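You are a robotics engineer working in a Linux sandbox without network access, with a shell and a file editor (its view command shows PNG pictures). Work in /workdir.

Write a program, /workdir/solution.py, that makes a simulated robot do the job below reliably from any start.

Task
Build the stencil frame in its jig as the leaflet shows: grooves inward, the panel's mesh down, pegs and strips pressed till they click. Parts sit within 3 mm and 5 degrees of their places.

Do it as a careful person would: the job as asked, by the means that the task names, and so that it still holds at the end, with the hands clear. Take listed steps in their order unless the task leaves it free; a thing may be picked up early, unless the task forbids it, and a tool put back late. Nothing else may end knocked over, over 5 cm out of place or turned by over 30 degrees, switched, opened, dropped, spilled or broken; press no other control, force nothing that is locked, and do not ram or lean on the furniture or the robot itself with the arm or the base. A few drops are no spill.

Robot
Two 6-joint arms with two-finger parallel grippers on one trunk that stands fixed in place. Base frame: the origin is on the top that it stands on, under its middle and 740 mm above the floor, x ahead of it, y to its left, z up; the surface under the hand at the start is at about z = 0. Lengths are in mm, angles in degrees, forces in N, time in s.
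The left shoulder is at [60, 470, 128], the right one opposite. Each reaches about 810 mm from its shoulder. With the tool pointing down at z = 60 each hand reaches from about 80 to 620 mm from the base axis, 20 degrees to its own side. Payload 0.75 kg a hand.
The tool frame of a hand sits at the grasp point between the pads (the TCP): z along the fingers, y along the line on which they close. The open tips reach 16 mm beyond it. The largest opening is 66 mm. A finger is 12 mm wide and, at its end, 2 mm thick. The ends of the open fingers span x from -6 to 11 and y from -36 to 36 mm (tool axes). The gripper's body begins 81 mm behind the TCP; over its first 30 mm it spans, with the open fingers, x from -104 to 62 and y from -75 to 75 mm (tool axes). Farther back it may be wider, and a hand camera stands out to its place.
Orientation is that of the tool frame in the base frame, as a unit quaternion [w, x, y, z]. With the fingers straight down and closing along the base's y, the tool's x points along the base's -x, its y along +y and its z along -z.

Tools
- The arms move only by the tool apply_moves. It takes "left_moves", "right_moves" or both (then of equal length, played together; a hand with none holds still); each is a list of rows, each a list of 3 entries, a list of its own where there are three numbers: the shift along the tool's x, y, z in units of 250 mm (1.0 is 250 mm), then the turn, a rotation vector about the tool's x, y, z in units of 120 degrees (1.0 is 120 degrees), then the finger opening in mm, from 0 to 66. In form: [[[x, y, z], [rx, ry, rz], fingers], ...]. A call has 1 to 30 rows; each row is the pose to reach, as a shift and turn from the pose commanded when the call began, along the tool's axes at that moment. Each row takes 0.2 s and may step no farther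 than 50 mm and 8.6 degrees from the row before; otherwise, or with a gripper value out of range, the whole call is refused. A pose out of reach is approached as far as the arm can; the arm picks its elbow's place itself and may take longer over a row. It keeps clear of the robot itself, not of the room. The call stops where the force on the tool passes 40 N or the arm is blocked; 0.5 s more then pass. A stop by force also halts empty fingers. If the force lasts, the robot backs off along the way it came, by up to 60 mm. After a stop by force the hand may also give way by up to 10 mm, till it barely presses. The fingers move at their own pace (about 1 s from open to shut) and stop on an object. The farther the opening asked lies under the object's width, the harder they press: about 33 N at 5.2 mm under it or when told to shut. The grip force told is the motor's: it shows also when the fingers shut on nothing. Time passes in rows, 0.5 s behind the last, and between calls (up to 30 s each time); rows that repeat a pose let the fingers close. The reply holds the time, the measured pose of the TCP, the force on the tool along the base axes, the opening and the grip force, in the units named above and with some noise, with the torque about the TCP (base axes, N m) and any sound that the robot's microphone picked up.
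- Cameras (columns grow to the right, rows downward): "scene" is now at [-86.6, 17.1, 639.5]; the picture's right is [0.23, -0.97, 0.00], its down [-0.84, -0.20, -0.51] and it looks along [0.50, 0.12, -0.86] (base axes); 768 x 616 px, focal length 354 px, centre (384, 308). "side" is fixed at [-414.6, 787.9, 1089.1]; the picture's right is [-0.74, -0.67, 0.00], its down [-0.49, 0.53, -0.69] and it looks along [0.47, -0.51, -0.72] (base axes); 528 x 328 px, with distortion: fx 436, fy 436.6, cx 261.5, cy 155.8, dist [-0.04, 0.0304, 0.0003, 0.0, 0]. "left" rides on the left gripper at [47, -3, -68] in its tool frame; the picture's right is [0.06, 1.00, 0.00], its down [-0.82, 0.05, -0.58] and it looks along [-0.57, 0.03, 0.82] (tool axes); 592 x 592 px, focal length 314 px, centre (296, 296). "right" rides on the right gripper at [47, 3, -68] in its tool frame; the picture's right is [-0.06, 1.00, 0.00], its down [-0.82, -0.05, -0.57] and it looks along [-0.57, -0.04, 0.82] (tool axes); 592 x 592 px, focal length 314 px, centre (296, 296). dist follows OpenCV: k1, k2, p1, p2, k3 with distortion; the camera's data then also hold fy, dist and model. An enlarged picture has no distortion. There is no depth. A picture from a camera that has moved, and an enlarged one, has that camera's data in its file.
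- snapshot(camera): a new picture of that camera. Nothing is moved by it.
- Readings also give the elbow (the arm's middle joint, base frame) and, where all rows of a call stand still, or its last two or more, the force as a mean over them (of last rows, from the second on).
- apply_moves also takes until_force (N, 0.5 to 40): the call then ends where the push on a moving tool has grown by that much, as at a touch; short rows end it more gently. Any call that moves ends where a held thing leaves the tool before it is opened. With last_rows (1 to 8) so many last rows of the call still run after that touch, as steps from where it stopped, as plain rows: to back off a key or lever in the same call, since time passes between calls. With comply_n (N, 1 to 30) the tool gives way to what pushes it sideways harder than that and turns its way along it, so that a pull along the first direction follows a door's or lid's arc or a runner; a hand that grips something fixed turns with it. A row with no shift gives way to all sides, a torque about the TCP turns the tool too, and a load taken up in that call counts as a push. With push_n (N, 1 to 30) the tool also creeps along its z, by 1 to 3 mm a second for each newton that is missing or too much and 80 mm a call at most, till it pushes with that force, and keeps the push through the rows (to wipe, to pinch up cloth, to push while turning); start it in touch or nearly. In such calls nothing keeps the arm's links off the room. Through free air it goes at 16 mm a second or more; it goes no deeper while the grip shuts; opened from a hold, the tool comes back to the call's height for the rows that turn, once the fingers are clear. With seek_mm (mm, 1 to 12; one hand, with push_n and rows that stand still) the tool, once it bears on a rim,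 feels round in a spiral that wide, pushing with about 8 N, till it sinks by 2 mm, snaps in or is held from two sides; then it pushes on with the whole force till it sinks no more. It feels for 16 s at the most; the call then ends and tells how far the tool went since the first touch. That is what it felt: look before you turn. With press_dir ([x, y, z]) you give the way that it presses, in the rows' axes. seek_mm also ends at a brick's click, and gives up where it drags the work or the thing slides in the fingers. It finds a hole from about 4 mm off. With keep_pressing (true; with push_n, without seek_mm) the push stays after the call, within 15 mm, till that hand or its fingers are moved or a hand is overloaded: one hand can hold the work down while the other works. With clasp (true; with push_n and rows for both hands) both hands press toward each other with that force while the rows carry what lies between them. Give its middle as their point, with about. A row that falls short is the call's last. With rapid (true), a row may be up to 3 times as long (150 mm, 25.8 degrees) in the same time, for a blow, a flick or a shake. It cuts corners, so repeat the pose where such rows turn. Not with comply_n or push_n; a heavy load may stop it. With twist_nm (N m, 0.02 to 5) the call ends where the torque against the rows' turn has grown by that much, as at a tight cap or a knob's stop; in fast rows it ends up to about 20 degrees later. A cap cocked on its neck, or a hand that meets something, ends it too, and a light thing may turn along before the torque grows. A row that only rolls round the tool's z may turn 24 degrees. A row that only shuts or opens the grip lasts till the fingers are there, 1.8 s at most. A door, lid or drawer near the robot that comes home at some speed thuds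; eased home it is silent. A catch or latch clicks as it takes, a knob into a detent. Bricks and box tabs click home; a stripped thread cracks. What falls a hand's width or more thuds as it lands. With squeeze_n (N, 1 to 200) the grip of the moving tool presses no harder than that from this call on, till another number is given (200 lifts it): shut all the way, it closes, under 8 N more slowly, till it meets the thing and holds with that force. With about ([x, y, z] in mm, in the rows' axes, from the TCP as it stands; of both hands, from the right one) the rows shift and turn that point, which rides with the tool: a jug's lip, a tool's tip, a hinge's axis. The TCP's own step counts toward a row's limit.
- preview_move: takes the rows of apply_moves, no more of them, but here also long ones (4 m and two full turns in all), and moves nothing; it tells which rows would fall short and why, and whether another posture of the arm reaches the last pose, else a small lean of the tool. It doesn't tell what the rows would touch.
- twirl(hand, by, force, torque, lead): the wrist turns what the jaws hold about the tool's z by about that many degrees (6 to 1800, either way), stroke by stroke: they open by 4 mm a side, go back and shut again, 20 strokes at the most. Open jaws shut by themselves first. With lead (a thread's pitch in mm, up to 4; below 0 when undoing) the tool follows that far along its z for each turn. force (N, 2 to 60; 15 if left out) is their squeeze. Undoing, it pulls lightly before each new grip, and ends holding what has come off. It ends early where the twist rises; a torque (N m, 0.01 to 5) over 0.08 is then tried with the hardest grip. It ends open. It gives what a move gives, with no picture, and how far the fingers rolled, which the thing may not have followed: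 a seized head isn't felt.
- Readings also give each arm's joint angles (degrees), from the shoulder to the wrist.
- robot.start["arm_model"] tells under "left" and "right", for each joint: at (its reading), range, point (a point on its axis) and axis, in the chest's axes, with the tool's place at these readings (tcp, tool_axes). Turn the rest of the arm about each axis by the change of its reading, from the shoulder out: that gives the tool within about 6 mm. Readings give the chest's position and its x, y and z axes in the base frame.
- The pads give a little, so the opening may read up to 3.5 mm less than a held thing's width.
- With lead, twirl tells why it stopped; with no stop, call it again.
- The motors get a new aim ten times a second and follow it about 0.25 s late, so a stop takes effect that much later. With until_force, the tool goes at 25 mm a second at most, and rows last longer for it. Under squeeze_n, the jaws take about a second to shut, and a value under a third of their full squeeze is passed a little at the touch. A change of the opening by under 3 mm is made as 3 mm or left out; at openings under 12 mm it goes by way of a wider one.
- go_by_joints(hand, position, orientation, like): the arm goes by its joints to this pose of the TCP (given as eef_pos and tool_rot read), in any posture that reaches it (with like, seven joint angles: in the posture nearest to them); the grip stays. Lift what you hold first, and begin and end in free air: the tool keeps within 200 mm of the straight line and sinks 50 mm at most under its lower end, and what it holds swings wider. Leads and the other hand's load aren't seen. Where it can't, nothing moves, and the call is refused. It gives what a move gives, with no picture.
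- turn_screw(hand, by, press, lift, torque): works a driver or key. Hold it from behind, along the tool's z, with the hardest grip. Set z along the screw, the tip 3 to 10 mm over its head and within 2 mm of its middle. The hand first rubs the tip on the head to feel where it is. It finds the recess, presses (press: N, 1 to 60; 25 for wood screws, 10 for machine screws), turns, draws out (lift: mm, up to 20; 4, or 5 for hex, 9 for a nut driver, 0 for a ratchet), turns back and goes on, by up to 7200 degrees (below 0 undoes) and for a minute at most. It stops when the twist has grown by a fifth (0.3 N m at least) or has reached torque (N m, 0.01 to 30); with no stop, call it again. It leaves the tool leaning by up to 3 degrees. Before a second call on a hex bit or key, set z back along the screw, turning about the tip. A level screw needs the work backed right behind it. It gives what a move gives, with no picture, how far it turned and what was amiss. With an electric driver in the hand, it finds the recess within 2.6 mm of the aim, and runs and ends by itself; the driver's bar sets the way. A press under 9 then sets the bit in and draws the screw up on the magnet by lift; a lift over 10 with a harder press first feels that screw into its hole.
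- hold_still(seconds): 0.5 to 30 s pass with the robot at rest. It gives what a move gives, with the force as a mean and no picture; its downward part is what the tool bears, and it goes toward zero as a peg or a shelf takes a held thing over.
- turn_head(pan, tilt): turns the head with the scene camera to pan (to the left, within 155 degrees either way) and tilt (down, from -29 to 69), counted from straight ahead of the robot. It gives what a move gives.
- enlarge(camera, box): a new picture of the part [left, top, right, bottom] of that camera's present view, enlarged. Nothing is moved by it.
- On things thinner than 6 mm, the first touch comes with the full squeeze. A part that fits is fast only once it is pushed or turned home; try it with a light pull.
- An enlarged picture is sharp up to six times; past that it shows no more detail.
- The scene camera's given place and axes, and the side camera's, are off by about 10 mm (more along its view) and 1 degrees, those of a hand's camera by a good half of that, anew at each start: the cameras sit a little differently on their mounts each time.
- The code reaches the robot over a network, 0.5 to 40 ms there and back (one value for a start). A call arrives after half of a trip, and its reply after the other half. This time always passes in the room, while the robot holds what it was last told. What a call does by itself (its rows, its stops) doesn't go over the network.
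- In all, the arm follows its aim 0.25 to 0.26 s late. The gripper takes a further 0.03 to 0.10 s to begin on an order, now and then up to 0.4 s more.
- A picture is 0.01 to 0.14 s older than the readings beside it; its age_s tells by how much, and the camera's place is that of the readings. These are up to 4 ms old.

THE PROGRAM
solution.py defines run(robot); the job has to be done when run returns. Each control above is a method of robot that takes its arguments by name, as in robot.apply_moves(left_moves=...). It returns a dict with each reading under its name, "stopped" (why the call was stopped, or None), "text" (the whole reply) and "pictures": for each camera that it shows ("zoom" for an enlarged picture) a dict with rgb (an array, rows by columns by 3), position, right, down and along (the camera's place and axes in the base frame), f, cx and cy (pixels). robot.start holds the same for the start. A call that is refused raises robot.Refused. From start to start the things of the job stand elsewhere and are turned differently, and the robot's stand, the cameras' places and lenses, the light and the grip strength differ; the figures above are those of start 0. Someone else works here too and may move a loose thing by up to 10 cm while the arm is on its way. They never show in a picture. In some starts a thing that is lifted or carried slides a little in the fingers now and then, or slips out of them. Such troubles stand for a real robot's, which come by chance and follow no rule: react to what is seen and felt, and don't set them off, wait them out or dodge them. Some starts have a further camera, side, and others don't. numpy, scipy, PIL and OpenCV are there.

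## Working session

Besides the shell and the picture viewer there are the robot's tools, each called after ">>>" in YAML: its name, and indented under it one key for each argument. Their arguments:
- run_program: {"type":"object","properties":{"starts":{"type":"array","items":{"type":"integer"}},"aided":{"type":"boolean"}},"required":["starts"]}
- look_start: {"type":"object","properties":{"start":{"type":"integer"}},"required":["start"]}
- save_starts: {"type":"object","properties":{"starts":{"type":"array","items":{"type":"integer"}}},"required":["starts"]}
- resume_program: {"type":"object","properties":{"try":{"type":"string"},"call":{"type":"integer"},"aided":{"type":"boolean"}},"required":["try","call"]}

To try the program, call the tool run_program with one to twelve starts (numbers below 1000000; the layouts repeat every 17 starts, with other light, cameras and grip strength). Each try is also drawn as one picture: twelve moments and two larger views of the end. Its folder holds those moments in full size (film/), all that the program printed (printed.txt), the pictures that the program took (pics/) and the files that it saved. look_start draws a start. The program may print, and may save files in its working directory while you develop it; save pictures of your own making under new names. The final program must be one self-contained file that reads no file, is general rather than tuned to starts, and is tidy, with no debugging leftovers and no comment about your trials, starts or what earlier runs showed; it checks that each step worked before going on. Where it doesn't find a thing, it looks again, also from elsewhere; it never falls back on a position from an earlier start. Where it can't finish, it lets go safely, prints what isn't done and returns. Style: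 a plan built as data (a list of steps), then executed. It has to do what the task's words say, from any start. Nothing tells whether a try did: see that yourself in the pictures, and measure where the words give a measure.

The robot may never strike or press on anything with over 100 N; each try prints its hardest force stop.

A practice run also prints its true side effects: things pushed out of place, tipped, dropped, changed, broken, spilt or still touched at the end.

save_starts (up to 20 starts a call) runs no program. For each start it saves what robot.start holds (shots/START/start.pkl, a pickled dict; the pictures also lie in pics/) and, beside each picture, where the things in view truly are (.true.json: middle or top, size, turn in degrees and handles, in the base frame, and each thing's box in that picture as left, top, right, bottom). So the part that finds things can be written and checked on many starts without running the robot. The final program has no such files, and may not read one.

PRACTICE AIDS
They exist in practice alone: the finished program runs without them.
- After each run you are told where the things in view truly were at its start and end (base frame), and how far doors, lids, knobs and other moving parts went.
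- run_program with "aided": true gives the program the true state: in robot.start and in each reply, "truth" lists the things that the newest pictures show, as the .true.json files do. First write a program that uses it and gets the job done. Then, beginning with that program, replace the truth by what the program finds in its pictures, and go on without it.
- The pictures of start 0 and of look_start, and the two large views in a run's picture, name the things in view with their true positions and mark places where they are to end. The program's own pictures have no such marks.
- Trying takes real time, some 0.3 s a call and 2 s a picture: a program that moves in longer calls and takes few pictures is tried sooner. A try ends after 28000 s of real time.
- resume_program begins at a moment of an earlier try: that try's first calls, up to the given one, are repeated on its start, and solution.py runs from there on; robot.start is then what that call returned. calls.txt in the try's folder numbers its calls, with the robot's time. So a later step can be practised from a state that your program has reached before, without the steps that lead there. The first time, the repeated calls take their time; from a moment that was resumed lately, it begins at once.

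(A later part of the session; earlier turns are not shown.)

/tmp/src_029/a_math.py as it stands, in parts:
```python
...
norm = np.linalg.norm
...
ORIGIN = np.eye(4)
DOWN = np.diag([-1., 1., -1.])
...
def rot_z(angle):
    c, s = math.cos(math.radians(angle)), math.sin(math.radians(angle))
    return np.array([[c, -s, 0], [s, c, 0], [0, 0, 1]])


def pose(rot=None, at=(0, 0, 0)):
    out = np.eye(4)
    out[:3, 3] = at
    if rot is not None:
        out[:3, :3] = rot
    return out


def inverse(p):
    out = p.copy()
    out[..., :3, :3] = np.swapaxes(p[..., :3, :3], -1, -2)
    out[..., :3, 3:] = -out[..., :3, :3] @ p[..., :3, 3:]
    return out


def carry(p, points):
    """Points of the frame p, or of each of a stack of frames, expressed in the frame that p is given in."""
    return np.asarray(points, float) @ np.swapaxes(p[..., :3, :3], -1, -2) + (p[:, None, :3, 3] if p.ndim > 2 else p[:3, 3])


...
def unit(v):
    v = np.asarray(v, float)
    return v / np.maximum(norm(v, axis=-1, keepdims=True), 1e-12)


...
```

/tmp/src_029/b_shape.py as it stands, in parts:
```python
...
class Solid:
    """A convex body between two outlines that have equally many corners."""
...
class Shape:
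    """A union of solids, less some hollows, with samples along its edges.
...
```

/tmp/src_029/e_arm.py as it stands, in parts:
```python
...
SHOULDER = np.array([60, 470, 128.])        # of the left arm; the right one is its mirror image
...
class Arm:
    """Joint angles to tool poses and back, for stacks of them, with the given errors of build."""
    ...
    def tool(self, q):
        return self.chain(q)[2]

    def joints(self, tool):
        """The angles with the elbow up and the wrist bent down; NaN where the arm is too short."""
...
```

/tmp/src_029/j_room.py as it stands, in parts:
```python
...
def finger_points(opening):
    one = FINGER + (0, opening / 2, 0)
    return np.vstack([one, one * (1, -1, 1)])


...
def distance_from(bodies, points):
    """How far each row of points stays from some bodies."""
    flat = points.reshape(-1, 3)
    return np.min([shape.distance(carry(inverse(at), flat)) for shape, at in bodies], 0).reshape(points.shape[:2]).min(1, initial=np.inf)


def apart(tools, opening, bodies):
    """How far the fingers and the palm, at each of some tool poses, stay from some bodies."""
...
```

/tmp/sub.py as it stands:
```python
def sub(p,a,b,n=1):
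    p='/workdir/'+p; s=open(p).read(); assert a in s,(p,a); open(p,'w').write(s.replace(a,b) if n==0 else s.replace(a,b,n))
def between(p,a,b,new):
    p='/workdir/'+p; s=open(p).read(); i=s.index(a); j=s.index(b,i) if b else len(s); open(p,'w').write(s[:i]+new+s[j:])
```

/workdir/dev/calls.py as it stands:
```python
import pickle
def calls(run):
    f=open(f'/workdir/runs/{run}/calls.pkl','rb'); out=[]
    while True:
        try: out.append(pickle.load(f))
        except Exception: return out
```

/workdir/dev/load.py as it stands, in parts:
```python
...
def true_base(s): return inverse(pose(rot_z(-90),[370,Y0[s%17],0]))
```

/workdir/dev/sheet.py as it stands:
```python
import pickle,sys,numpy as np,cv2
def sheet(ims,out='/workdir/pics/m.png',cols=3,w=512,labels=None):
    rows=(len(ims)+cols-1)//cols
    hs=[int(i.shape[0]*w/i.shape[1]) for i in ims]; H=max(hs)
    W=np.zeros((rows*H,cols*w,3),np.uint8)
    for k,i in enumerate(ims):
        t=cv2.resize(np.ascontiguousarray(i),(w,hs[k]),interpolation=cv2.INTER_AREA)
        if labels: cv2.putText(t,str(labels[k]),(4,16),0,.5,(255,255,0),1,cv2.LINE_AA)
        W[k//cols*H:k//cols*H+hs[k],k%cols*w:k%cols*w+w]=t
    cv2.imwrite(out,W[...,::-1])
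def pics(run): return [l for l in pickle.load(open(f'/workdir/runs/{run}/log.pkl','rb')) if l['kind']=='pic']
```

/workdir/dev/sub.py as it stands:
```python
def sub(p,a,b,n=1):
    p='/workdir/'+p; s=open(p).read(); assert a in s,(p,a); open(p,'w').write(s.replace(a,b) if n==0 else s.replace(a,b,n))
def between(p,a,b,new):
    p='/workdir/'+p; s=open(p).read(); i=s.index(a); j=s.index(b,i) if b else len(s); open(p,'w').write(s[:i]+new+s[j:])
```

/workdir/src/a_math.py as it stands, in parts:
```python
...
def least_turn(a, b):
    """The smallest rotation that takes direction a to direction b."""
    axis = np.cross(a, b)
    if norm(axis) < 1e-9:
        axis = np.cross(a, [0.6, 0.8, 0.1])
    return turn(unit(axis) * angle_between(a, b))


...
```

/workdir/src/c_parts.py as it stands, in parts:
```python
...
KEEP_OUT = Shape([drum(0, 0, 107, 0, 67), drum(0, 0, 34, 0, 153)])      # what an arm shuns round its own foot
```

View /workdir/pics/m.png

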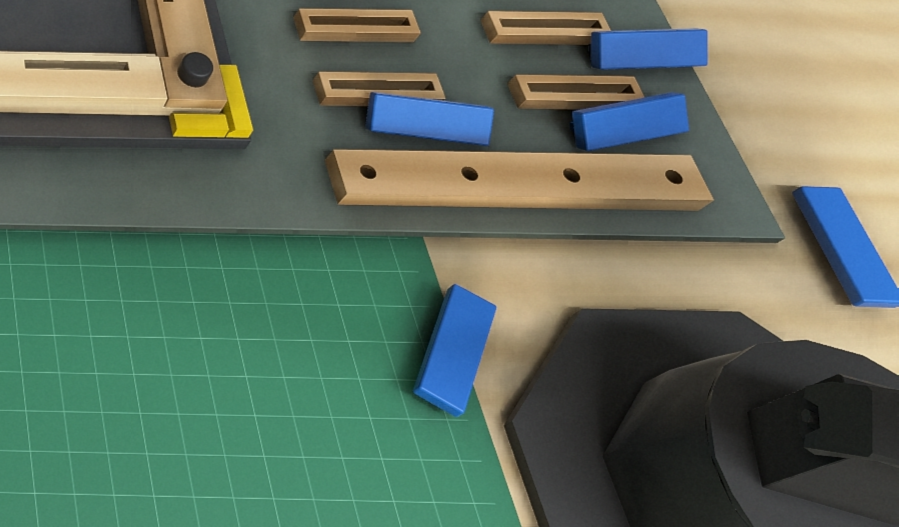

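```bash
cd /workdir && cat src/g_hand.py; cat /tmp/looks.log; grep -n "posts\|KEEP_OUT\|\.base" src/*.py | cut -c1-190
```

```text
# ---------------------------------------------------------------- driving one arm

SAG = np.array([0, 0.21, 0.12, 0.65, 0.5, 0])               # degrees for each N m of the arm's weight
STICKING = np.array([0.18, 0.62, 0.58, 0.2, 0.3, 0.27])     # degrees that a joint trails its command
SCATTER = np.array([0.1, 0.14, 0.2, 0.15, 0.18, 0.18])      # how exactly a joint goes where it is sent
STIFFNESS = np.array([3.3, 3.3, 4.1, 1.5, 1.5, 0.8])        # N m for each degree
JOINT_SETS = np.array(list(itertools.product((False, True), repeat=6)))[1:]
WIDE = 66.0
STAND_BACK = 55     # a gripper comes and goes along its fingers for so many mm


def back(distance):
    """A move of the tool backward along its fingers."""
    return pose(at=(0, 0, -distance))


class Trouble(Exception):
    """A step did not go as planned."""


class Hand:
    """One arm: keeps track of its command, and makes up for the sag and friction of its joints."""

    def __init__(self, robot, name):
        self.robot, self.name = robot, name
        self.side = 1 if name == 'left' else -1
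        self.signs = np.array([-1, 1, 1, -1, 1, -1]) if name == 'left' else np.ones(6)
        self.nominal = self.arm = Arm(self.side)
        self.told_mount = self.nominal.mount        # the camera's place on the hand, as its pictures tell it
        self.learnt = np.zeros((2, 6))
        self.sightings, self.tint = [], np.ones(3)
        self.held, self.grip = None, ORIGIN         # the part in the fingers, and the tool's pose in that part's frame
        self.width = 0                              # the opening at which it was gripped
        self.clicked = False
        self.read(robot.start)
        self.asked = WIDE if self.opening > 60 else float(self.opening)
        self.command, self.sure = self.nominal.tool(self.q), False

    def read(self, reply):
        """Takes the joint angles that agree best with all readings."""
        self.reply = reply
        q = np.delete(reply[self.name + '_joint angles'], 2) * self.signs
        told = pose(Rotation.from_quat(np.roll(reply[self.name + '_tool_rot'], -1)).as_matrix(), reply[self.name + '_eef_pos'])
        trust = np.array([1, 1, 1, 1.2, 1.2, 1.2])
        rows = np.vstack([self.nominal.slopes(q) * trust[:, None], 1.6 * np.eye(6)])
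        self.q = q + np.linalg.lstsq(rows, np.r_[gap(self.nominal.tool(q), told) * trust, np.zeros(6)], rcond=None)[0]
        self.opening = reply[self.name + '_grip_width']
        self.clicked |= any(word in str(reply.get('heard')) for word in ('snap', 'click'))

    @property
    def tool(self):
        return self.arm.tool(self.q)

    def gripper(self):
        """The shapes of the gripper, each with its pose."""
        return [(fingers_at(round(self.opening * 2) * 5), self.tool), (PALM, self.tool)]

    def picture(self, zoom=1):
        """A view from the hand's camera, at the place where the arm's model puts it."""
        if zoom == 1:
            picture = self.robot.snapshot(camera=self.name)['pictures'][self.name]
            self.picture_size = np.array(picture['rgb'].shape[1::-1])
        else:
            box = np.outer((1 - 1 / zoom, 1 + 1 / zoom), self.picture_size / 2).astype(int)
            picture = self.robot.enlarge(camera=self.name, box=box.ravel().tolist())['pictures']['zoom']
        view = View(picture, tint=self.tint)
        self.q = self.nominal.joints(view.told @ inverse(self.told_mount))
        view.posture, view.camera = self.q, self.tool @ self.arm.mount
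        view.hiding = [(self.gripper()[0][0], inverse(self.arm.mount), 1.5)]
        return view

    def gauge_mount(self):
        """Compares the readings of the arm at rest with the place that its camera tells."""
        mounts = []
        for _ in range(5):
            self.read(self.robot.hold_still(seconds=0.5))
            mounts.append(inverse(self.nominal.tool(self.q)) @ self.picture().told)
        self.told_mount = nudged(mounts[0], gap(mounts[0], np.array(mounts)).mean(0))
        self.read(self.reply)

    def trail(self, q, way):
        """How far the joints end from their command after going up (1), down (-1) or nowhere (0)."""
        weight = self.nominal.weight_on_joints(q)
        sticking = STICKING + np.abs(weight) * (0, 0.087, 0, 0.1, 0.1, 0)
        return SAG * weight - way * sticking + (self.learnt[0] * (1 - way) + self.learnt[1] * (1 + way)) / 2

    def learn(self, goal, way, gain):
        miss = np.clip(self.q - goal, -1, 1)
        self.learnt = np.clip(self.learnt + gain * miss * [way < 0, way > 0], -1, 1)

    def anchor(self, q):
        """Goes to a posture in free air by a call that leaves no doubt about the command."""
        command = self.nominal.tool(q)
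        self.read(self.robot.go_by_joints(hand=self.name, position=command[:3, 3].tolist(),
                                          orientation=np.roll(Rotation.from_matrix(command[:3, :3]).as_quat(), 1).tolist(),
                                          like=np.insert(q * self.signs, 2, 0).tolist()))
        self.command, self.sure = command, not self.reply['stopped']

    def make_sure(self):
        if not self.sure:
            with contextlib.suppress(self.robot.Refused):
                self.anchor(self.q - self.trail(self.q, 0))

    def send(self, commands):
        """Plays commanded joint angles, one set a row. Tells whether they ran to their end."""
        if not np.isfinite(commands).all():
            raise Trouble(f'the {self.name} arm cannot reach there')
        poses = [self.command]
        for goal in self.nominal.tool(np.array(commands)):
            step = gap(poses[-1], goal)
            count = math.ceil(max(norm(step[:3]) / 48, norm(step[3:]) / 8.2, 1))
            poses += [nudged(poses[-1], step * (i + 1) / count) for i in range(count)]
        for first in range(1, len(poses), 21):
            batch = np.array(poses[first:first + 21])
            rows = [[(s[:3, 3] / 250).tolist(), (turn_vec(s[:3, :3]) / 120).tolist(), self.asked]
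                    for s in inverse(self.command) @ batch]
            self.read(self.robot.apply_moves(**{self.name + '_moves': rows}))
            self.command, cut_short = batch[-1], self.reply['stopped'] or 'out of reach' in self.reply['text']
            if cut_short:
                say('  SHORT', self.robot.n, self.q) if not self.reply['stopped'] else 0
                self.command, self.sure = self.nominal.tool(self.q - self.trail(self.q, 0)), False
            if self.held and abs(self.opening - self.width) > 4:
                raise Trouble(f'the {self.held.kind} has slipped in the fingers')
            if cut_short:
                return False
        return True

    def follow(self, path, rest=0):
        """Takes the joints through the postures of a path, one a row."""
        path = np.array(path)
        moves = np.diff(np.vstack([self.q, path]), axis=0)
        ways = np.sign(moves) * (np.abs(np.cumsum(moves[::-1], 0)[::-1]) + np.abs(np.cumsum(moves, 0)) > 0.2)
        commands = path - self.trail(path, ways)
        done = self.send(list(commands) + [commands[-1]] * rest)
        if done and np.abs(self.q - path[-1]).max() < 1.5:
            self.learn(path[-1], ways[-1], 0.3)
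        return done

    def line(self, goal, step=25):
        """The postures along the straight way to a pose of the tool, slowing toward its end."""
        way = gap(self.tool, goal)
        count = math.ceil(max(norm(way[:3]) / step, norm(way[3:]) / 5, 1)) + 1
        shares = np.minimum((np.arange(count) + 1) / (count - 0.7), 1)
        return self.arm.joints(np.array([nudged(self.tool, way * share) for share in shares]))

    def slide(self, goal, step=25, rest=0):
        path = self.line(goal, step) if np.isfinite(goal).all() else None
        if path is None or joint_room(path).min() < -8:
            raise Trouble(f'the {self.name} arm cannot go that way')
        return self.follow(path, rest)

    def creep(self, command, rows):
        """Changes the commanded joint angles evenly over some rows."""
        start = self.nominal.joints(self.command)
        return self.send([start + (command - start) * min(i / rows, 1) for i in range(1, rows + 2)])

    def ease(self, step, rows):
        """Turns some joints slowly by a step, and leaves the others where they stick."""
        goal = self.q + step - self.trail(self.q + step, np.sign(step))
        return self.creep(np.where(step != 0, goal, self.nominal.joints(self.command)), rows)

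    def bear_down(self, tool, point, forces, lowest, leeway):
        """Pushes a point of the tool down, ever harder, till it clicks, is low enough or slides off. Gives the height reached."""
        for force in forces:
            astray = carry(self.tool, point) - carry(tool, point)
            if norm(astray[:2]) > leeway:
                break
            aim = self.arm.joints(shifted(tool, np.r_[astray[:2] / 2, min(astray[2], 0)]))
            bend = -np.degrees(self.arm.slopes(aim, point)[2]) / 1000 * force / STIFFNESS
            before = carry(self.tool, point)[2]
            went = self.creep(aim + bend - self.trail(aim, np.clip(bend / 0.2, -1, 1)), 3)
            say('    push', self.name, force, carry(self.tool, point) - (*carry(tool, point)[:2], lowest), self.reply[self.name + '_ft_force'], self.clicked)
            if not went:
                return before
            if self.clicked or carry(self.tool, point)[2] < lowest:
                break
        reached = carry(self.tool, point)[2]
        self.creep(self.q - self.trail(self.q, 0), 2)
        return reached

    def set_fingers(self, opening, rest=0):
        self.asked = float(np.clip(opening, 0, WIDE))
        return self.send([self.nominal.joints(self.command)] * (1 + rest))

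    def settle(self, goal, point, slack, tries=10):
        """Brings a point of the tool to its goal by the fewest and finest joints. Gives what is left, in slacks; inf if blocked."""
        for attempt in range(tries + 1):
            miss = gap(self.tool @ pose(at=point), goal @ pose(at=point)) / slack
            left = max(norm(miss[:2]), np.abs(miss[2:]).max())
            if norm((miss * slack)[:3]) > 12:
                say('  FAR', miss * slack)
                return math.inf
            if left < 1 + 0.1 * attempt or attempt == tries:
                return left
            slopes = self.arm.slopes(self.q, point) / np.array(slack)[:, None]
            best = math.inf, np.zeros(6)
            for used in JOINT_SETS:
                step = np.zeros(6)
                step[used] = np.linalg.lstsq(slopes[:, used], miss, rcond=None)[0]
                cost = norm(miss - slopes @ step) ** 2 + 0.4 * norm(slopes * SCATTER * used) ** 2
                if cost < best[0] and np.abs(step).max() < 4:
                    best = cost, step
            aim, way = self.q + best[1], np.sign(best[1])
            if not self.send([aim - self.trail(aim, way)] * 3):
                return math.inf
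            self.learn(aim, way, 0.5)
seat peg 3: the peg has slipped in the fingers
seat panel 1: the panel has slipped in the fingers
The frame is built.
029_start119 36
seat short bar 1: a short bar is no longer where it was
The frame is built.
029_start120 36
src/c_parts.py:100:KEEP_OUT = Shape([drum(0, 0, 107, 0, 67), drum(0, 0, 34, 0, 153)])      # what an arm shuns round its own foot
src/e_arm.py:29:        self.side, self.base, self.errors = side, base, errors
src/e_arm.py:89:        tried = Arm(arm.side, arm.base, errors)
src/e_arm.py:101:    return Arm(arm.side, arm.base, errors)
src/j_room.py:46:    def __init__(self, terrain, posts):
src/j_room.py:47:        self.terrain, self.posts = terrain, posts
src/j_room.py:60:        return np.array([under, np.minimum(apart(tools, opening, self.posts).min(0), distance_from(self.posts, forearm) - ARM_RADIUS) - 6])
src/j_room.py:74:            rooms.append((self.wider(12).clearance(load - np.outer(droop, UP)), distance_from([*self.posts, *bodies], load)))
src/k_grasp.py:120:    poses = giver.arm.base @ meeting_poses()
src/l_cell.py:16:        self.base = None            # the poses of the robot's base and of its head camera in the jig's frame
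src/l_cell.py:70:        return (part.score > SURE[part.kind] and not around(part.pose[:3, 3] * (1, 1, 0), [(PEDESTALS, self.base)], 4)
src/l_cell.py:81:        return Room(self.fixed.plus(p.body for p in self.lying(but)), self.posts)
src/l_cell.py:176:        self.posts = [(BACKDROP, table), (POLE, base)] + [(KEEP_OUT, base @ pose(at=SHOULDER * (1, h.side, 0))) for h in self.hands]
src/l_cell.py:179:        self.base, self.board, self.table = base, board, table
src/l_cell.py:190:        self.stand(move @ self.base, move @ board_move @ self.board, move @ self.table)
src/l_cell.py:292:        spots = carry(self.base, [(x, y, 10) for x in (110, 270, 430, 590) for y in np.linspace(-550, 550, 7)])
src/l_cell.py:351:            hand.arm = Arm(hand.side, self.base)
src/m_plan.py:95:    tools[:, :3, :3], tools[:, :3, 3] = turns, carry(cell.base, spots)
src/m_plan.py:107:    costs[distance_from(room.posts, carry(poses, part.shape.box)) < 70] = np.inf
src/m_plan.py:108:    costs += norm(carry(inverse(cell.base), poses[:, :3, 3])[:, :2] - (300, 0), axis=1) / 150
src/p_job.py:42:    plan = [Step('find the jig and the parts', cell.find_jig, lambda: cell.base is not None)]
src/p_job.py:74:            troubled = cell.base is not None
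src/p_job.py:82:    for _ in range(3 if undone and cell.base is not None else 0):
```

```bash
cd /workdir && ls exp dev; grep -l preview_move exp/*.py dev/*.py runs/*/solution.py 2>/dev/null | head; grep -n "KEEP_OUT" -r dev exp /tmp/e*.py /tmp/*.py 2>/dev/null | cut -c1-160 | head
```

```text
dev:
__pycache__
armdata.pkl
armdata.py
armfit.py
armfit2.py
barpos.py
body.pkl
body.py
build.py
calls.py
chains.py
chaos_replay.py
drift.py
dry.py
dumplying.py
dumpviews.py
ends.py
final.py
fits.py
geom.py
geomfit.py
heads_018_start0.pkl
heads_018_start6.pkl
kin0.py
layouts.pkl
load.py
lookev.py
looks.py
mkcells.py
mounts.py
panelrect.pkl
play.py
plot.py
rdry.py
replay.py
routes.py
sheet.py
shorts.py
station.pkl
stats.py
stiff.py
sub.py
t_cal.py
t_end.py
t_lying.py
t_plan.py
t_slid.py
t_survey.py
truthlog.py
views.py

exp:
body.py
chaos.py
e1.py
e2.py
log.py
resume.py
servo.py
steps.py
exp/body.py
runs/004_start2/solution.py
runs/007_start2/solution.py
runs/020_start28/solution.py
/tmp/b.py:14:    ko=[(KEEP_OUT,pose(at=(60,470*s,0)))]
/tmp/b.py:20:    ko=[(KEEP_OUT,pose(at=(*centre,0)))]
/tmp/final.py:326:KEEP_OUT = Shape([drum(0, 0, 107, 0, 67), drum(0, 0, 34, 0, 153)])      # what an arm shuns round its own foot
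/tmp/final.py:1836:        self.posts = [(BACKDROP, table), (POLE, base)] + [(KEEP_OUT, base @ pose(at=SHOULDER * (1, h.side, 0))) for h in self.hands]
/tmp/final_check.py:326:KEEP_OUT = Shape([drum(0, 0, 107, 0, 67), drum(0, 0, 34, 0, 153)])      # what an arm shuns round its own foot
/tmp/final_check.py:1836:        self.posts = [(BACKDROP, table), (POLE, base)] + [(KEEP_OUT, base @ pose(at=SHOULDER * (1, h.side, 0))) for h in self.hands]
```

```bash
cd /workdir && cat exp/body.py; cat dev/body.py; cat /tmp/b.py; head -c 900 runs/020_start28/printed.txt
```

```text
def run(robot):
    import pickle
    rng = np.random.default_rng(0); out = []
    hands = [Hand(robot, n) for n in ('left', 'right')]
    for h in hands: h.anchor(Cell.parked(h))
    for hand, count, centre in ((hands[1], 520, (60, -470)), (hands[0], 100, (60, 470)), (hands[1], 130, (-20, 0))):
        q0 = Cell.parked(hand); n = 0
        while n < count:
            a = rng.uniform(-25, 85) * -hand.side if centre[1] else rng.uniform(-70, 20)
            out_dir = rot_z(a) @ X
            rot = turn(np.r_[rng.normal(0, 22, 2), 0]) @ rot_z(rng.uniform(0, 360)) @ DOWN
            z = rng.uniform(15, 60) if rng.uniform() < .6 else rng.uniform(60, 260)
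            outer, inner = (pose(rot, np.r_[centre, z] + out_dir * r) for r in (270, 70))
            q = hand.nominal.joints(outer)
            if joint_room(q) < 8: continue
            line = hand.nominal.joints(np.array([nudged(outer, gap(outer, inner) * s) for s in np.linspace(0, 1, 41)]))
            ok = np.cumprod((joint_room(line) > 0) & (np.abs(np.diff(line, axis=0, prepend=line[:1])).max(1) < 15)).sum()
            if ok < 15: continue
            path = list(np.linspace(q0, q, 9)[1:]) + [line[ok - 1]]
            poses = hand.nominal.tool(np.array(path))
            rows = [[(s[:3, 3] / 250).tolist(), (turn_vec(s[:3, :3]) / 120).tolist(), 40.0] for s in inverse(hand.command) @ poses]
            n += 1
            try: text = robot.preview_move(**{hand.name + '_moves': rows})['text']
            except robot.Refused as e: text = 'REFUSED ' + str(e)
            out.append((hand.side, centre, poses[-2], poses[-1], text))
    pickle.dump(out, open('body.pkl', 'wb'))
import sys; sys.path.insert(0,'/workdir/dev')
from load import *
import re,collections
D=pickle.load(open('/workdir/dev/body.pkl','rb'))
if __name__=='__main__':
    c=collections.Counter(re.sub(r'[-\d.]+','N',t)[:330] for *_,t in D)
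    for k,v in c.most_common(6): print(v,k)
np.set_printoptions(precision=1,suppress=True,linewidth=200)
B=[];OK=[]
for side,centre,a,b,t in D:
    m=re.match(r"\w+ hand would fall short: row 9 \(row 9: the arm would meet the robot's body; short by ([\d.]+) mm",t)
    if m:
        d=unit(a[:3,3]-b[:3,3]); B.append((side,centre,shifted(b,d*float(m.group(1)))))
    elif t.startswith('every row'): OK.append((side,centre,b))
def radial(side,centre,tool):
    p=carry(tool,PALM.skin(6)); f=carry(tool,finger_points(40)); r=norm(p[:,:2]-centre,axis=1); return p,r,f,norm(f[:,:2]-centre,axis=1)
if __name__=='__main__':
  print(len(B),len(OK))
  for pole in (0,1):
    print('pole' if pole else 'shoulder')
    rows=[]
    for side,centre,tool in B:
        if (centre[1]==0)!=pole: continue
        p,r,f,fr=radial(side,centre,tool); i=r.argmin(); q=Arm(side).joints(tool)
        rows.append([tool[2,3],r[i],p[i,2],fr.min(),f[fr.argmin(),2],q[1],q[2],q[4],q[5]])
    rows=np.array(rows); print(len(rows))
    for lo,hi in ((0,100),(100,130),(130,160),(160,200),(200,250),(250,500)):
        s=rows[(rows[:,2]>=lo)&(rows[:,2]<hi)]
        if len(s): print(lo,hi,len(s),'palm r',np.percentile(s[:,1],[0,10,50,90,100]),'finger r',np.percentile(s[:,3],[0,10,50,100]),'elbow',np.percentile(s[:,6],[0,50,100]))
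import sys; sys.path.insert(0,'/workdir/dev')
from body import *
from calls import calls
ex=[]
for run in ('029_start142','023_start105','023_start108'):
    for c in calls(run):
        t=c[2].get('text','')
        if "robot's body" in t:
            n='right' if 'right hand out' in t else 'left'
            r=c[2]; tool=pose(Rotation.from_quat(np.roll(r[n+'_tool_rot'],-1)).as_matrix(),r[n+'_eef_pos'])
            ex.append((run,n,tool,r[n+'_grip_width']))
for run,n,tool,w in ex:
    s=1 if n=='left' else -1
    ko=[(KEEP_OUT,pose(at=(60,470*s,0)))]
    f=carry(tool,finger_points(w)); r=norm(f[:,:2]-(60,470*s),axis=1); i=r.argmin()
    print(run,n,tool[:3,3],w,apart(tool[None],w,ko).ravel(),apart(tool[None],66,ko).ravel(),apart(tool[None],w,[(POLE,ORIGIN)]).ravel(),f[i]-(60,470*s,0))
rows=[]
for side,centre,tool in B:
    if centre[1]==0: continue
    ko=[(KEEP_OUT,pose(at=(*centre,0)))]
    d=apart(tool[None],40,ko).ravel(); d66=apart(tool[None],66,ko).ravel()
    v=tool[:2,3]-centre
    rows.append([np.degrees(np.arctan2(-side*v[1],v[0])),tool[2,3],*d,d66[0]])
rows=np.array(rows)
for lo in range(-30,90,10):
    s=rows[(rows[:,0]>=lo)&(rows[:,0]<lo+10)&(rows[:,2]<rows[:,3])]
    if len(s): print(lo,len(s),np.percentile(s[:,2],[0,25,50,75,100]),np.percentile(s[:,4],[0,25,50,75,100]))
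s=rows[rows[:,2]>=rows[:,3]]; print(np.percentile(s[:,3],[0,25,50,75,90,100]))
```

```bash
cd /workdir && cat > /tmp/b2.py <<'E'
import sys; sys.path.insert(0,'/workdir/dev')
from body import *
from scipy.optimize import least_squares
T=np.array([pose(at=(-c[0],-c[1],0))@t for s,c,t in B if c[1]]); sides=np.array([s for s,c,t in B if c[1]])
ko=[(KEEP_OUT,ORIGIN)]
d=apart(T,40,ko); print(len(T),np.percentile(d.min(0)-6,[0,5,25,50,75,95,100]))
low=T[:,2,3]<45
print(low.sum(),np.percentile((d.min(0)-6)[low],[0,5,25,50,75,95,100]))
rng=np.random.default_rng(0)
left=np.ones(len(T),bool)
def sph(x,T): return norm(carry(T,x[None,:3])[:,0]-x[3:6],axis=1)-x[6]
def cyl(x,T):
    p=carry(T,x[None,:3])[:,0]; return np.hypot(np.maximum(norm(p[:,:2],axis=1)-x[3],0),np.maximum(p[:,2]-x[4],0))-x[5]+0*x[6]
for k in range(7):
    best=(0,)
    for it in range(260):
        f=(sph,cyl)[it%2]
        x0=np.r_[rng.normal(0,(30,30,0))+(0,0,rng.uniform(-200,15)),([0,0,rng.uniform(0,150),rng.uniform(80,160)] if f is sph else [rng.uniform(30,110),rng.uniform(20,150),rng.uniform(5,60),0])]
        for sc in (8,1): x0=least_squares(f,x0,args=(T[left],),loss='cauchy',f_scale=sc,max_nfev=30).x
        r=f(x0,T); n=(np.abs(r[left])<1.5).sum()-(r<-3).sum()
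        if n>best[0]: best=(n,f.__name__,x0,r)
    if not best[0]: break
    print(best[:3],(np.abs(best[3][left])<1.5).sum(),(best[3]<-3).sum(),flush=True); left&=np.abs(best[3])>1.5
print(left.sum())
E
OMP_NUM_THREADS=1 timeout 570 python3 /tmp/b2.py; cat /tmp/looks.log | grep start
```

```text
431 [-15.3  -2.8   4.2   9.6  14.8  20.1  26. ]
206 [-15.3  -4.3   2.4   8.2  14.   20.1  22.8]
(np.int64(431), 'cyl', array([ -7.1, -12.7,  15. , 292.9, 258.4,   0. ,   0. ])) 431 0
0
029_start119 36
029_start120 36
```

```bash
cd /workdir; ps aux | grep looks | head -3; tail -3 /tmp/looks.log; python3 - <<'E'
import sys; sys.path.insert(0,'dev')
from sub import sub
sub('/tmp/b2.py',"np.hypot(np.maximum(norm(p[:,:2],axis=1)-x[3],0),np.maximum(p[:,2]-x[4],0))-x[5]+0*x[6]","np.hypot(np.maximum(norm(p[:,:2],axis=1)-x[3],0),np.maximum(p[:,2]-x[4],0))-abs(x[5])-5+0*x[6]")
E
OMP_NUM_THREADS=1 timeout 570 python3 /tmp/b2.py
```

```text
agent    20817  0.0  0.0   4320  2664 ?        S    01:54   0:00 grep looks
seat short bar 1: a short bar is no longer where it was
The frame is built.
029_start120 36
431 [-15.3  -2.8   4.2   9.6  14.8  20.1  26. ]
206 [-15.3  -4.3   2.4   8.2  14.   20.1  22.8]
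(np.int64(431), 'cyl', array([ -7.1, -12.7,  15. , 292.9, 258.4,   0. ,   0. ])) 431 0
0Traceback (most recent call last):
  File "<stdin>", line 3, in <module>
  File "/workdir/dev/sub.py", line 2, in sub
    p='/workdir/'+p; s=open(p).read(); assert a in s,(p,a); open(p,'w').write(s.replace(a,b) if n==0 else s.replace(a,b,n))
                       ~~~~^^^
FileNotFoundError: [Errno 2] No such file or directory: '/workdir//tmp/b2.py'
```

```bash
cd /workdir && sed -i 's/0))-x\[5\]+0\*x\[6\]/0))-abs(x[5])-5+0*x[6]/' /tmp/b2.py && OMP_NUM_THREADS=1 timeout 570 python3 /tmp/b2.py
```

```text
431 [-15.3  -2.8   4.2   9.6  14.8  20.1  26. ]
206 [-15.3  -4.3   2.4   8.2  14.   20.1  22.8]
431
```

```bash
cd /workdir && cat > /tmp/b3.py <<'E'
import sys; sys.path.insert(0,'/workdir/dev')
from body import *
import cv2
T=np.array([pose(at=(-c[0],-c[1],0))@t for s,c,t in B if c[1]<0])
q=Arm(-1).joints(pose(at=(60,-470,0))@T)
d=apart(T,40,[(KEEP_OUT,ORIGIN)])-6
im=np.full((900,1500,3),255,np.uint8)
def plot(k,x,y,name,c):
    ox,oy=(k%3)*500,(k//3)*450; cv2.rectangle(im,(ox+40,oy+20),(ox+490,oy+420),(0,0,0))
    lo,hi=x.min(),x.max(); a,b=y.min(),y.max()
    for xi,yi,ci in zip(x,y,c): cv2.circle(im,(int(ox+40+(xi-lo)/(hi-lo)*450),int(oy+420-(yi-a)/(b-a)*400)),2,(255,0,0) if ci else (0,0,255),-1)
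    cv2.putText(im,f'{name} x {lo:.0f}..{hi:.0f} y {a:.0f}..{b:.0f}',(ox+45,oy+440),0,.5,(0,0,0))
c=d[0]<d[1]; m=d.min(0); rad=unit(T[:,:3,3]*(1,1,0))
plot(0,np.degrees(np.arctan2(T[:,1,3],T[:,0,3])),m,'direction',c)
plot(1,T[:,2,3],m,'height',c)
plot(2,q[:,5],m,'roll',c)
plot(3,np.degrees(np.arcsin((T[:,:3,2]*rad).sum(1))),m,'lean',c)
plot(4,T[:,2,3],norm(T[:,:2,3],axis=1),'r by height',c)
plot(5,np.degrees(np.arctan2((T[:,:3,1]*rad).sum(1),(T[:,:3,0]*rad).sum(1))),m,'yaw',c)
cv2.imwrite('pics/m.png',im)
E
OMP_NUM_THREADS=1 python3 /tmp/b3.py
```

```text
(no output)
```

View /workdir/pics/m.png

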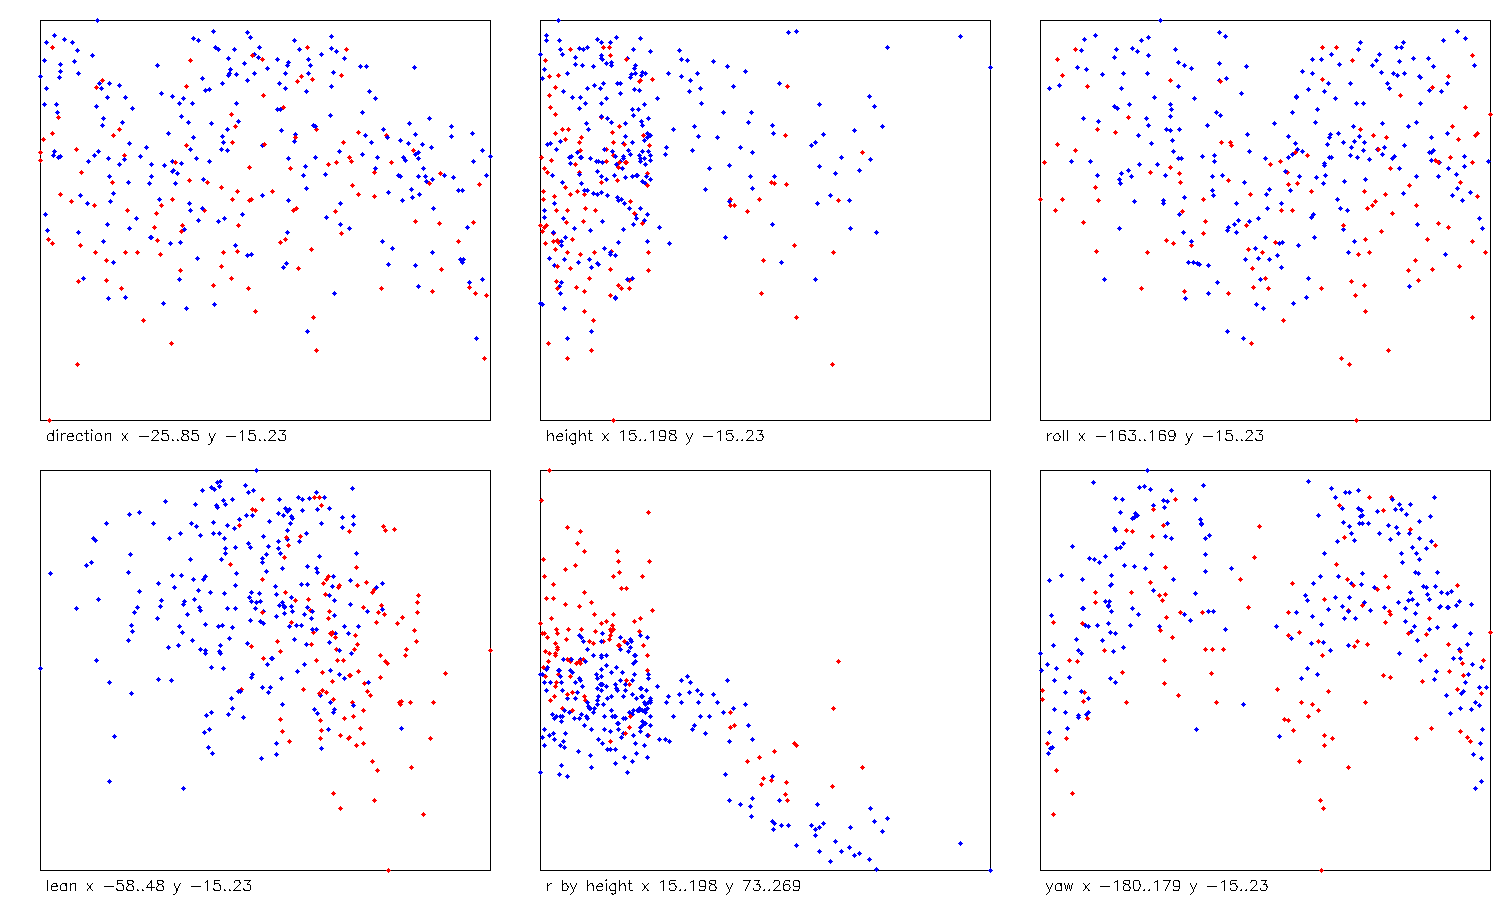

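```bash
cd /workdir && python3 /tmp/b.py 2>&1 | head -12 | cut -c1-200; sed -i 's/apart(T,40/apart(T,66/' /tmp/b3.py && OMP_NUM_THREADS=1 python3 /tmp/b3.py
```

```text
029_start142 right [ 168.6 -371.5   33.2] 37.0 [16.1 38. ] [ 3.3 38. ] [inf inf] [88.8 78.7 90. ]
029_start142 right [ 171.  -369.5   43.5] 37.0 [16.7 42.7] [ 4.4 42.7] [inf inf] [78.  86.9 95.8]
029_start142 right [ 169.5 -373.4   35.7] 37.0 [15.7 39.4] [ 2.8 39.4] [inf inf] [90.  77.1 92.7]
029_start142 right [ 165.  -367.3   36.2] 37.0 [15.9 46.9] [ 3.6 46.9] [inf inf] [82.8 85.2 88.8]
023_start105 right [163.6 -65.6 172.2] 0.0 [inf inf] [inf inf] [ 54.  -42.1] [ 75.2 395.8 210.9]
023_start105 right [151.  -57.7 190.5] 0.0 [inf inf] [inf inf] [ 39.4 -50.6] [ 62.4 405.1 229.3]
023_start105 right [152.4 -43.3 207.6] 0.0 [inf inf] [inf inf] [ 36.6 -43.5] [ 62.4 418.  245. ]
023_start105 right [151.2 -40.8 224.3] 0.0 [inf inf] [inf inf] [ 34.6 -39.8] [ 60.8 420.9 261.4]
023_start108 right [ 164.7 -367.8   36.8] 37.1 [16.  47.9] [ 3.5 47.9] [inf inf] [82.8 85.4 89.8]
023_start108 right [ 164.1 -366.6   32.8] 37.1 [16.1 43.7] [ 3.7 43.7] [inf inf] [81.9 86.3 85.6]
023_start108 right [ 171.5 -369.2   39.3] 37.1 [15.6 42.4] [ 4.2 42.4] [inf inf] [76.6 88.2 90.7]
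023_start108 right [ 172.  -374.2   37.1] 37.1 [15.7 39.4] [ 3.1 39.4] [inf inf] [90.7 75.9 93.3]
```

View /workdir/pics/m.png

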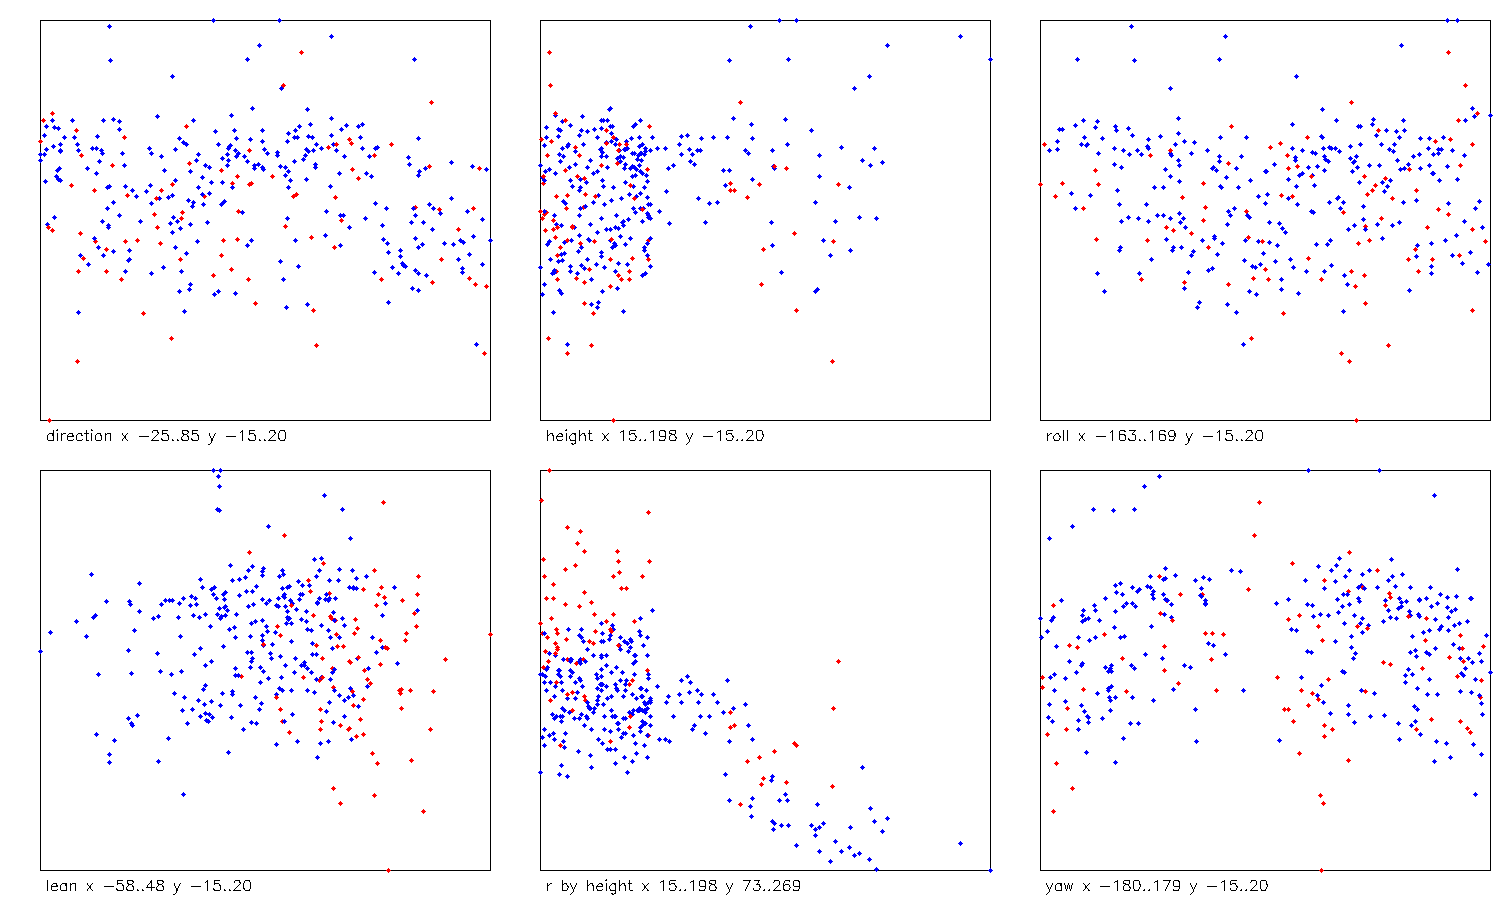

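```bash
cd /workdir && sed -n 1,75p src/b_shape.py; cat > /tmp/b4.py <<'E'
import sys; sys.path.insert(0,'/workdir/dev')
from body import *
from scipy.optimize import least_squares
for side in (-1,1):
    T=np.array([pose(at=(-c[0],-c[1],0))@t for s,c,t in B if c[1]*side>0]); T=T[T[:,2,3]<90]
    P=carry(T,finger_points(66)); 
    d=apart(T,66,[(KEEP_OUT,ORIGIN)]); P=P[d[0]<d[1]-10]
    def model(x):
        ring=lambda z:[(r*np.cos(np.radians(a)),r*np.sin(np.radians(a)),z) for a,r in zip(x[0]+60*np.arange(6),[x[1]]*6)]
        return Shape([Solid(ring(0),ring(x[2]))])
    f=lambda x: distance_from([(model(x),ORIGIN)],P)-16
    best=min((least_squares(f,[a,107,67],loss='cauchy',f_scale=2,diff_step=1e-3) for a in (1,20,40)),key=lambda r:r.cost)
    r=f(best.x); print(side,len(P),best.x,np.percentile(r,[0,5,25,50,75,95,100]))
    a=np.degrees(np.arctan2(P[:,:,1].mean(1),P[:,:,0].mean(1)))
    print([(lo,np.round(np.percentile(r[(a>lo)&(a<lo+10)],[10,50,90])).tolist()) for lo in range(-90,90,10) if ((a>lo)&(a<lo+10)).sum()>2])
E
OMP_NUM_THREADS=1 python3 /tmp/b4.py
```

```text
# ---------------------------------------------------------------- solid models

class Solid:
    """A convex body between two outlines that have equally many corners."""

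    def __init__(self, low, high, bevel=0.0, edged=True):
        low, high = np.array(low, float), np.array(high, float)
        self.corners = np.vstack([low, high])
        self.bevel = bevel
        planes = ConvexHull(self.corners).equations
        self.planes = planes[np.unique(planes.round(5) + 0.0, axis=0, return_index=True)[1]]
        self.wires = [(o[i - 1], o[i]) for o in (low, high) for i in range(len(o))] + list(zip(low, high))
        self.edges = self.wires if edged else []


def outline(x0, x1, y0, y1, z):
    return [(x0, y0, z), (x1, y0, z), (x1, y1, z), (x0, y1, z)]


def block(x0, x1, y0, y1, z0, z1, **how):
    return Solid(outline(x0, x1, y0, y1, z0), outline(x0, x1, y0, y1, z1), **how)


def drum(x, y, radius, z0, z1, top_radius=None):
    ring = np.array([(math.cos(a), math.sin(a), 0) for a in np.arange(12) * math.pi / 6])
    return Solid(ring * radius + (x, y, z0), ring * (top_radius or radius) + (x, y, z1), edged=False)


def rim(x, y, z, radius, up, outward=1, bevel=0.0, count=40):
    """Edge samples of a circular rim; up and outward tell on which sides of it the air is."""
    a = np.arange(count) * 2 * math.pi / count
    out = np.c_[np.cos(a), np.sin(a), 0 * a]
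    air = unit(out * outward + up * UP)
    centre = out * radius + (x, y, z) - air * bevel * math.sqrt(2)
    return np.c_[centre, np.cross(UP, out), air, np.tile([math.sqrt(.5), bevel, 0], (count, 1))]


def flank(radius, z0, z1, count=10):
    """Edge samples of the two outlines of a cylinder about the z axis."""
    return np.array([(0, 0, z, 0, 0, 1, 0, 0, 0, 1, radius, side)
                     for side in (1, -1) for z in np.linspace(z0, z1, count)])


class Shape:
    """A union of solids, less some hollows, with samples along its edges.

    An edge sample is a row: point, tangent, direction into the air, cosine of
    half the angle that the material fills, radius of the rounding, side.
    """

    def __init__(self, solids, hollows=(), round_edges=(), colour=None, step=2.0, motley=()):
        self.solids, self.hollows, self.colour = list(solids), list(hollows), colour
        self.motley = list(motley)      # those of the solids that may show any colour
        most = max(len(s.planes) for s in self.solids)
        self.planes = np.array([np.resize(s.planes, (most, 4)) for s in self.solids])
        corners = np.vstack([s.corners for s in self.solids])
        self.low, self.high = corners.min(0), corners.max(0)
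        self.centre, self.radius = (self.low + self.high) / 2, norm(self.high - self.low) / 2
        self.box = np.array(list(itertools.product(*zip(self.low, self.high))))
        self.corners = corners
        self.edges = np.vstack([self._straight_edges(step)] + list(round_edges))

    def _filled(self, points):
        def within(solids):
            return np.any([(points @ s.planes[:, :3].T + s.planes[:, 3]).max(-1) < 1e-6 for s in solids], axis=0)
        return within(self.solids) & ~within(self.hollows) if self.hollows else within(self.solids)

    def _straight_edges(self, step):
        rows = []
        for solid in self.solids + self.hollows:
            for a, b in solid.edges:
                length = norm(b - a) - 2 * solid.bevel - 1.0
                count = int(length / step + 0.37) + 1
                if length > 0.5:
                    along = ((np.arange(count) + 0.5) / count - 0.5) * length
-1 186 [ 34.1 108.5  66. ] [-11.8  -8.8  -2.2  -0.2   1.9   4.3   7.4]
[(-30, [-3.0, -2.0, 0.0]), (-20, [-5.0, -1.0, 1.0]), (-10, [-0.0, 1.0, 3.0]), (0, [-1.0, 1.0, 3.0]), (10, [-3.0, 1.0, 4.0]), (20, [-3.0, 0.0, 6.0]), (30, [-6.0, -1.0, 2.0]), (40, [-3.0, 0.0, 4.0]), (50, [-5.0, 2.0, 5.0]), (60, [-7.0, -1.0, 3.0]), (70, [-9.0, -2.0, 1.0]), (80, [-9.0, -6.0, -4.0])]
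1 43 [ 14.1 101.3  99.6] [-6.3 -5.  -1.8  0.3  2.9 10.2 12.7]
[(-90, [-2.0, -1.0, -0.0]), (-70, [-5.0, -3.0, -0.0]), (-60, [-2.0, 1.0, 3.0]), (-50, [-3.0, 0.0, 8.0]), (-30, [-1.0, 2.0, 9.0]), (-20, [0.0, 4.0, 11.0]), (0, [-5.0, 0.0, 1.0]), (10, [-4.0, -2.0, 3.0])]
```

```bash
cd /workdir && cat > /tmp/t4.py <<'E'
import sys; sys.path.insert(0,'/workdir/dev')
from load import *
at,base,board,table,errors,parts=pickle.load(open('/tmp/s159.pkl','rb'))
for side,e in zip((1,-1),errors):
    arm=Arm(side,base,e); nom=Arm(side)
    tools=np.array([pose(rot_z(y)@DOWN,(60+150*np.cos(a),side*(470-150*np.sin(a)),25)) for a in (0,.5,1) for y in (0,60,-60)])
    q=nom.joints(tools)
    print(e)
    print(apart(tools,37,[(KEEP_OUT,pose(at=SHOULDER*(1,side,0)))]).min(0)-apart(arm.tool(q),37,[(KEEP_OUT,arm.foot@pose(at=(0,0,-128)))]).min(0))
    print(carry(inverse(true_base(159)),arm.foot[:3,3]))
E
OMP_NUM_THREADS=1 python3 /tmp/t4.py
```

```text
[-0.14 -0.03  0.13 -2.38  1.11  0.72  4.15  7.96  0.56  0.01 -0.08 -0.55  0.8   0.16  0.43  0.09  0.02 -0.08 -0.06 -0.    0.02  9.08  1.66 -8.47 -0.56  0.13  0.1 ]
[ 1.09  0.39  1.44  4.47  2.55  0.84  2.09  1.26 -0.1 ]
[ 63.8  473.91 128.56]
[ -0.43  -0.08  -0.47   2.54  -1.39   1.26   9.92 -24.65  -0.76  -0.26   0.13  -1.73  -0.18   0.05   0.33  -0.02   0.04   0.04  -0.04   0.01   0.03  -2.08   4.01   4.2
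  -0.43   0.07   0.17]
[ 0.52 -4.29 -7.06 -3.75 -9.57 -6.86 -5.16  0.6  -7.11]
[  53.04 -471.61  127.24]
```

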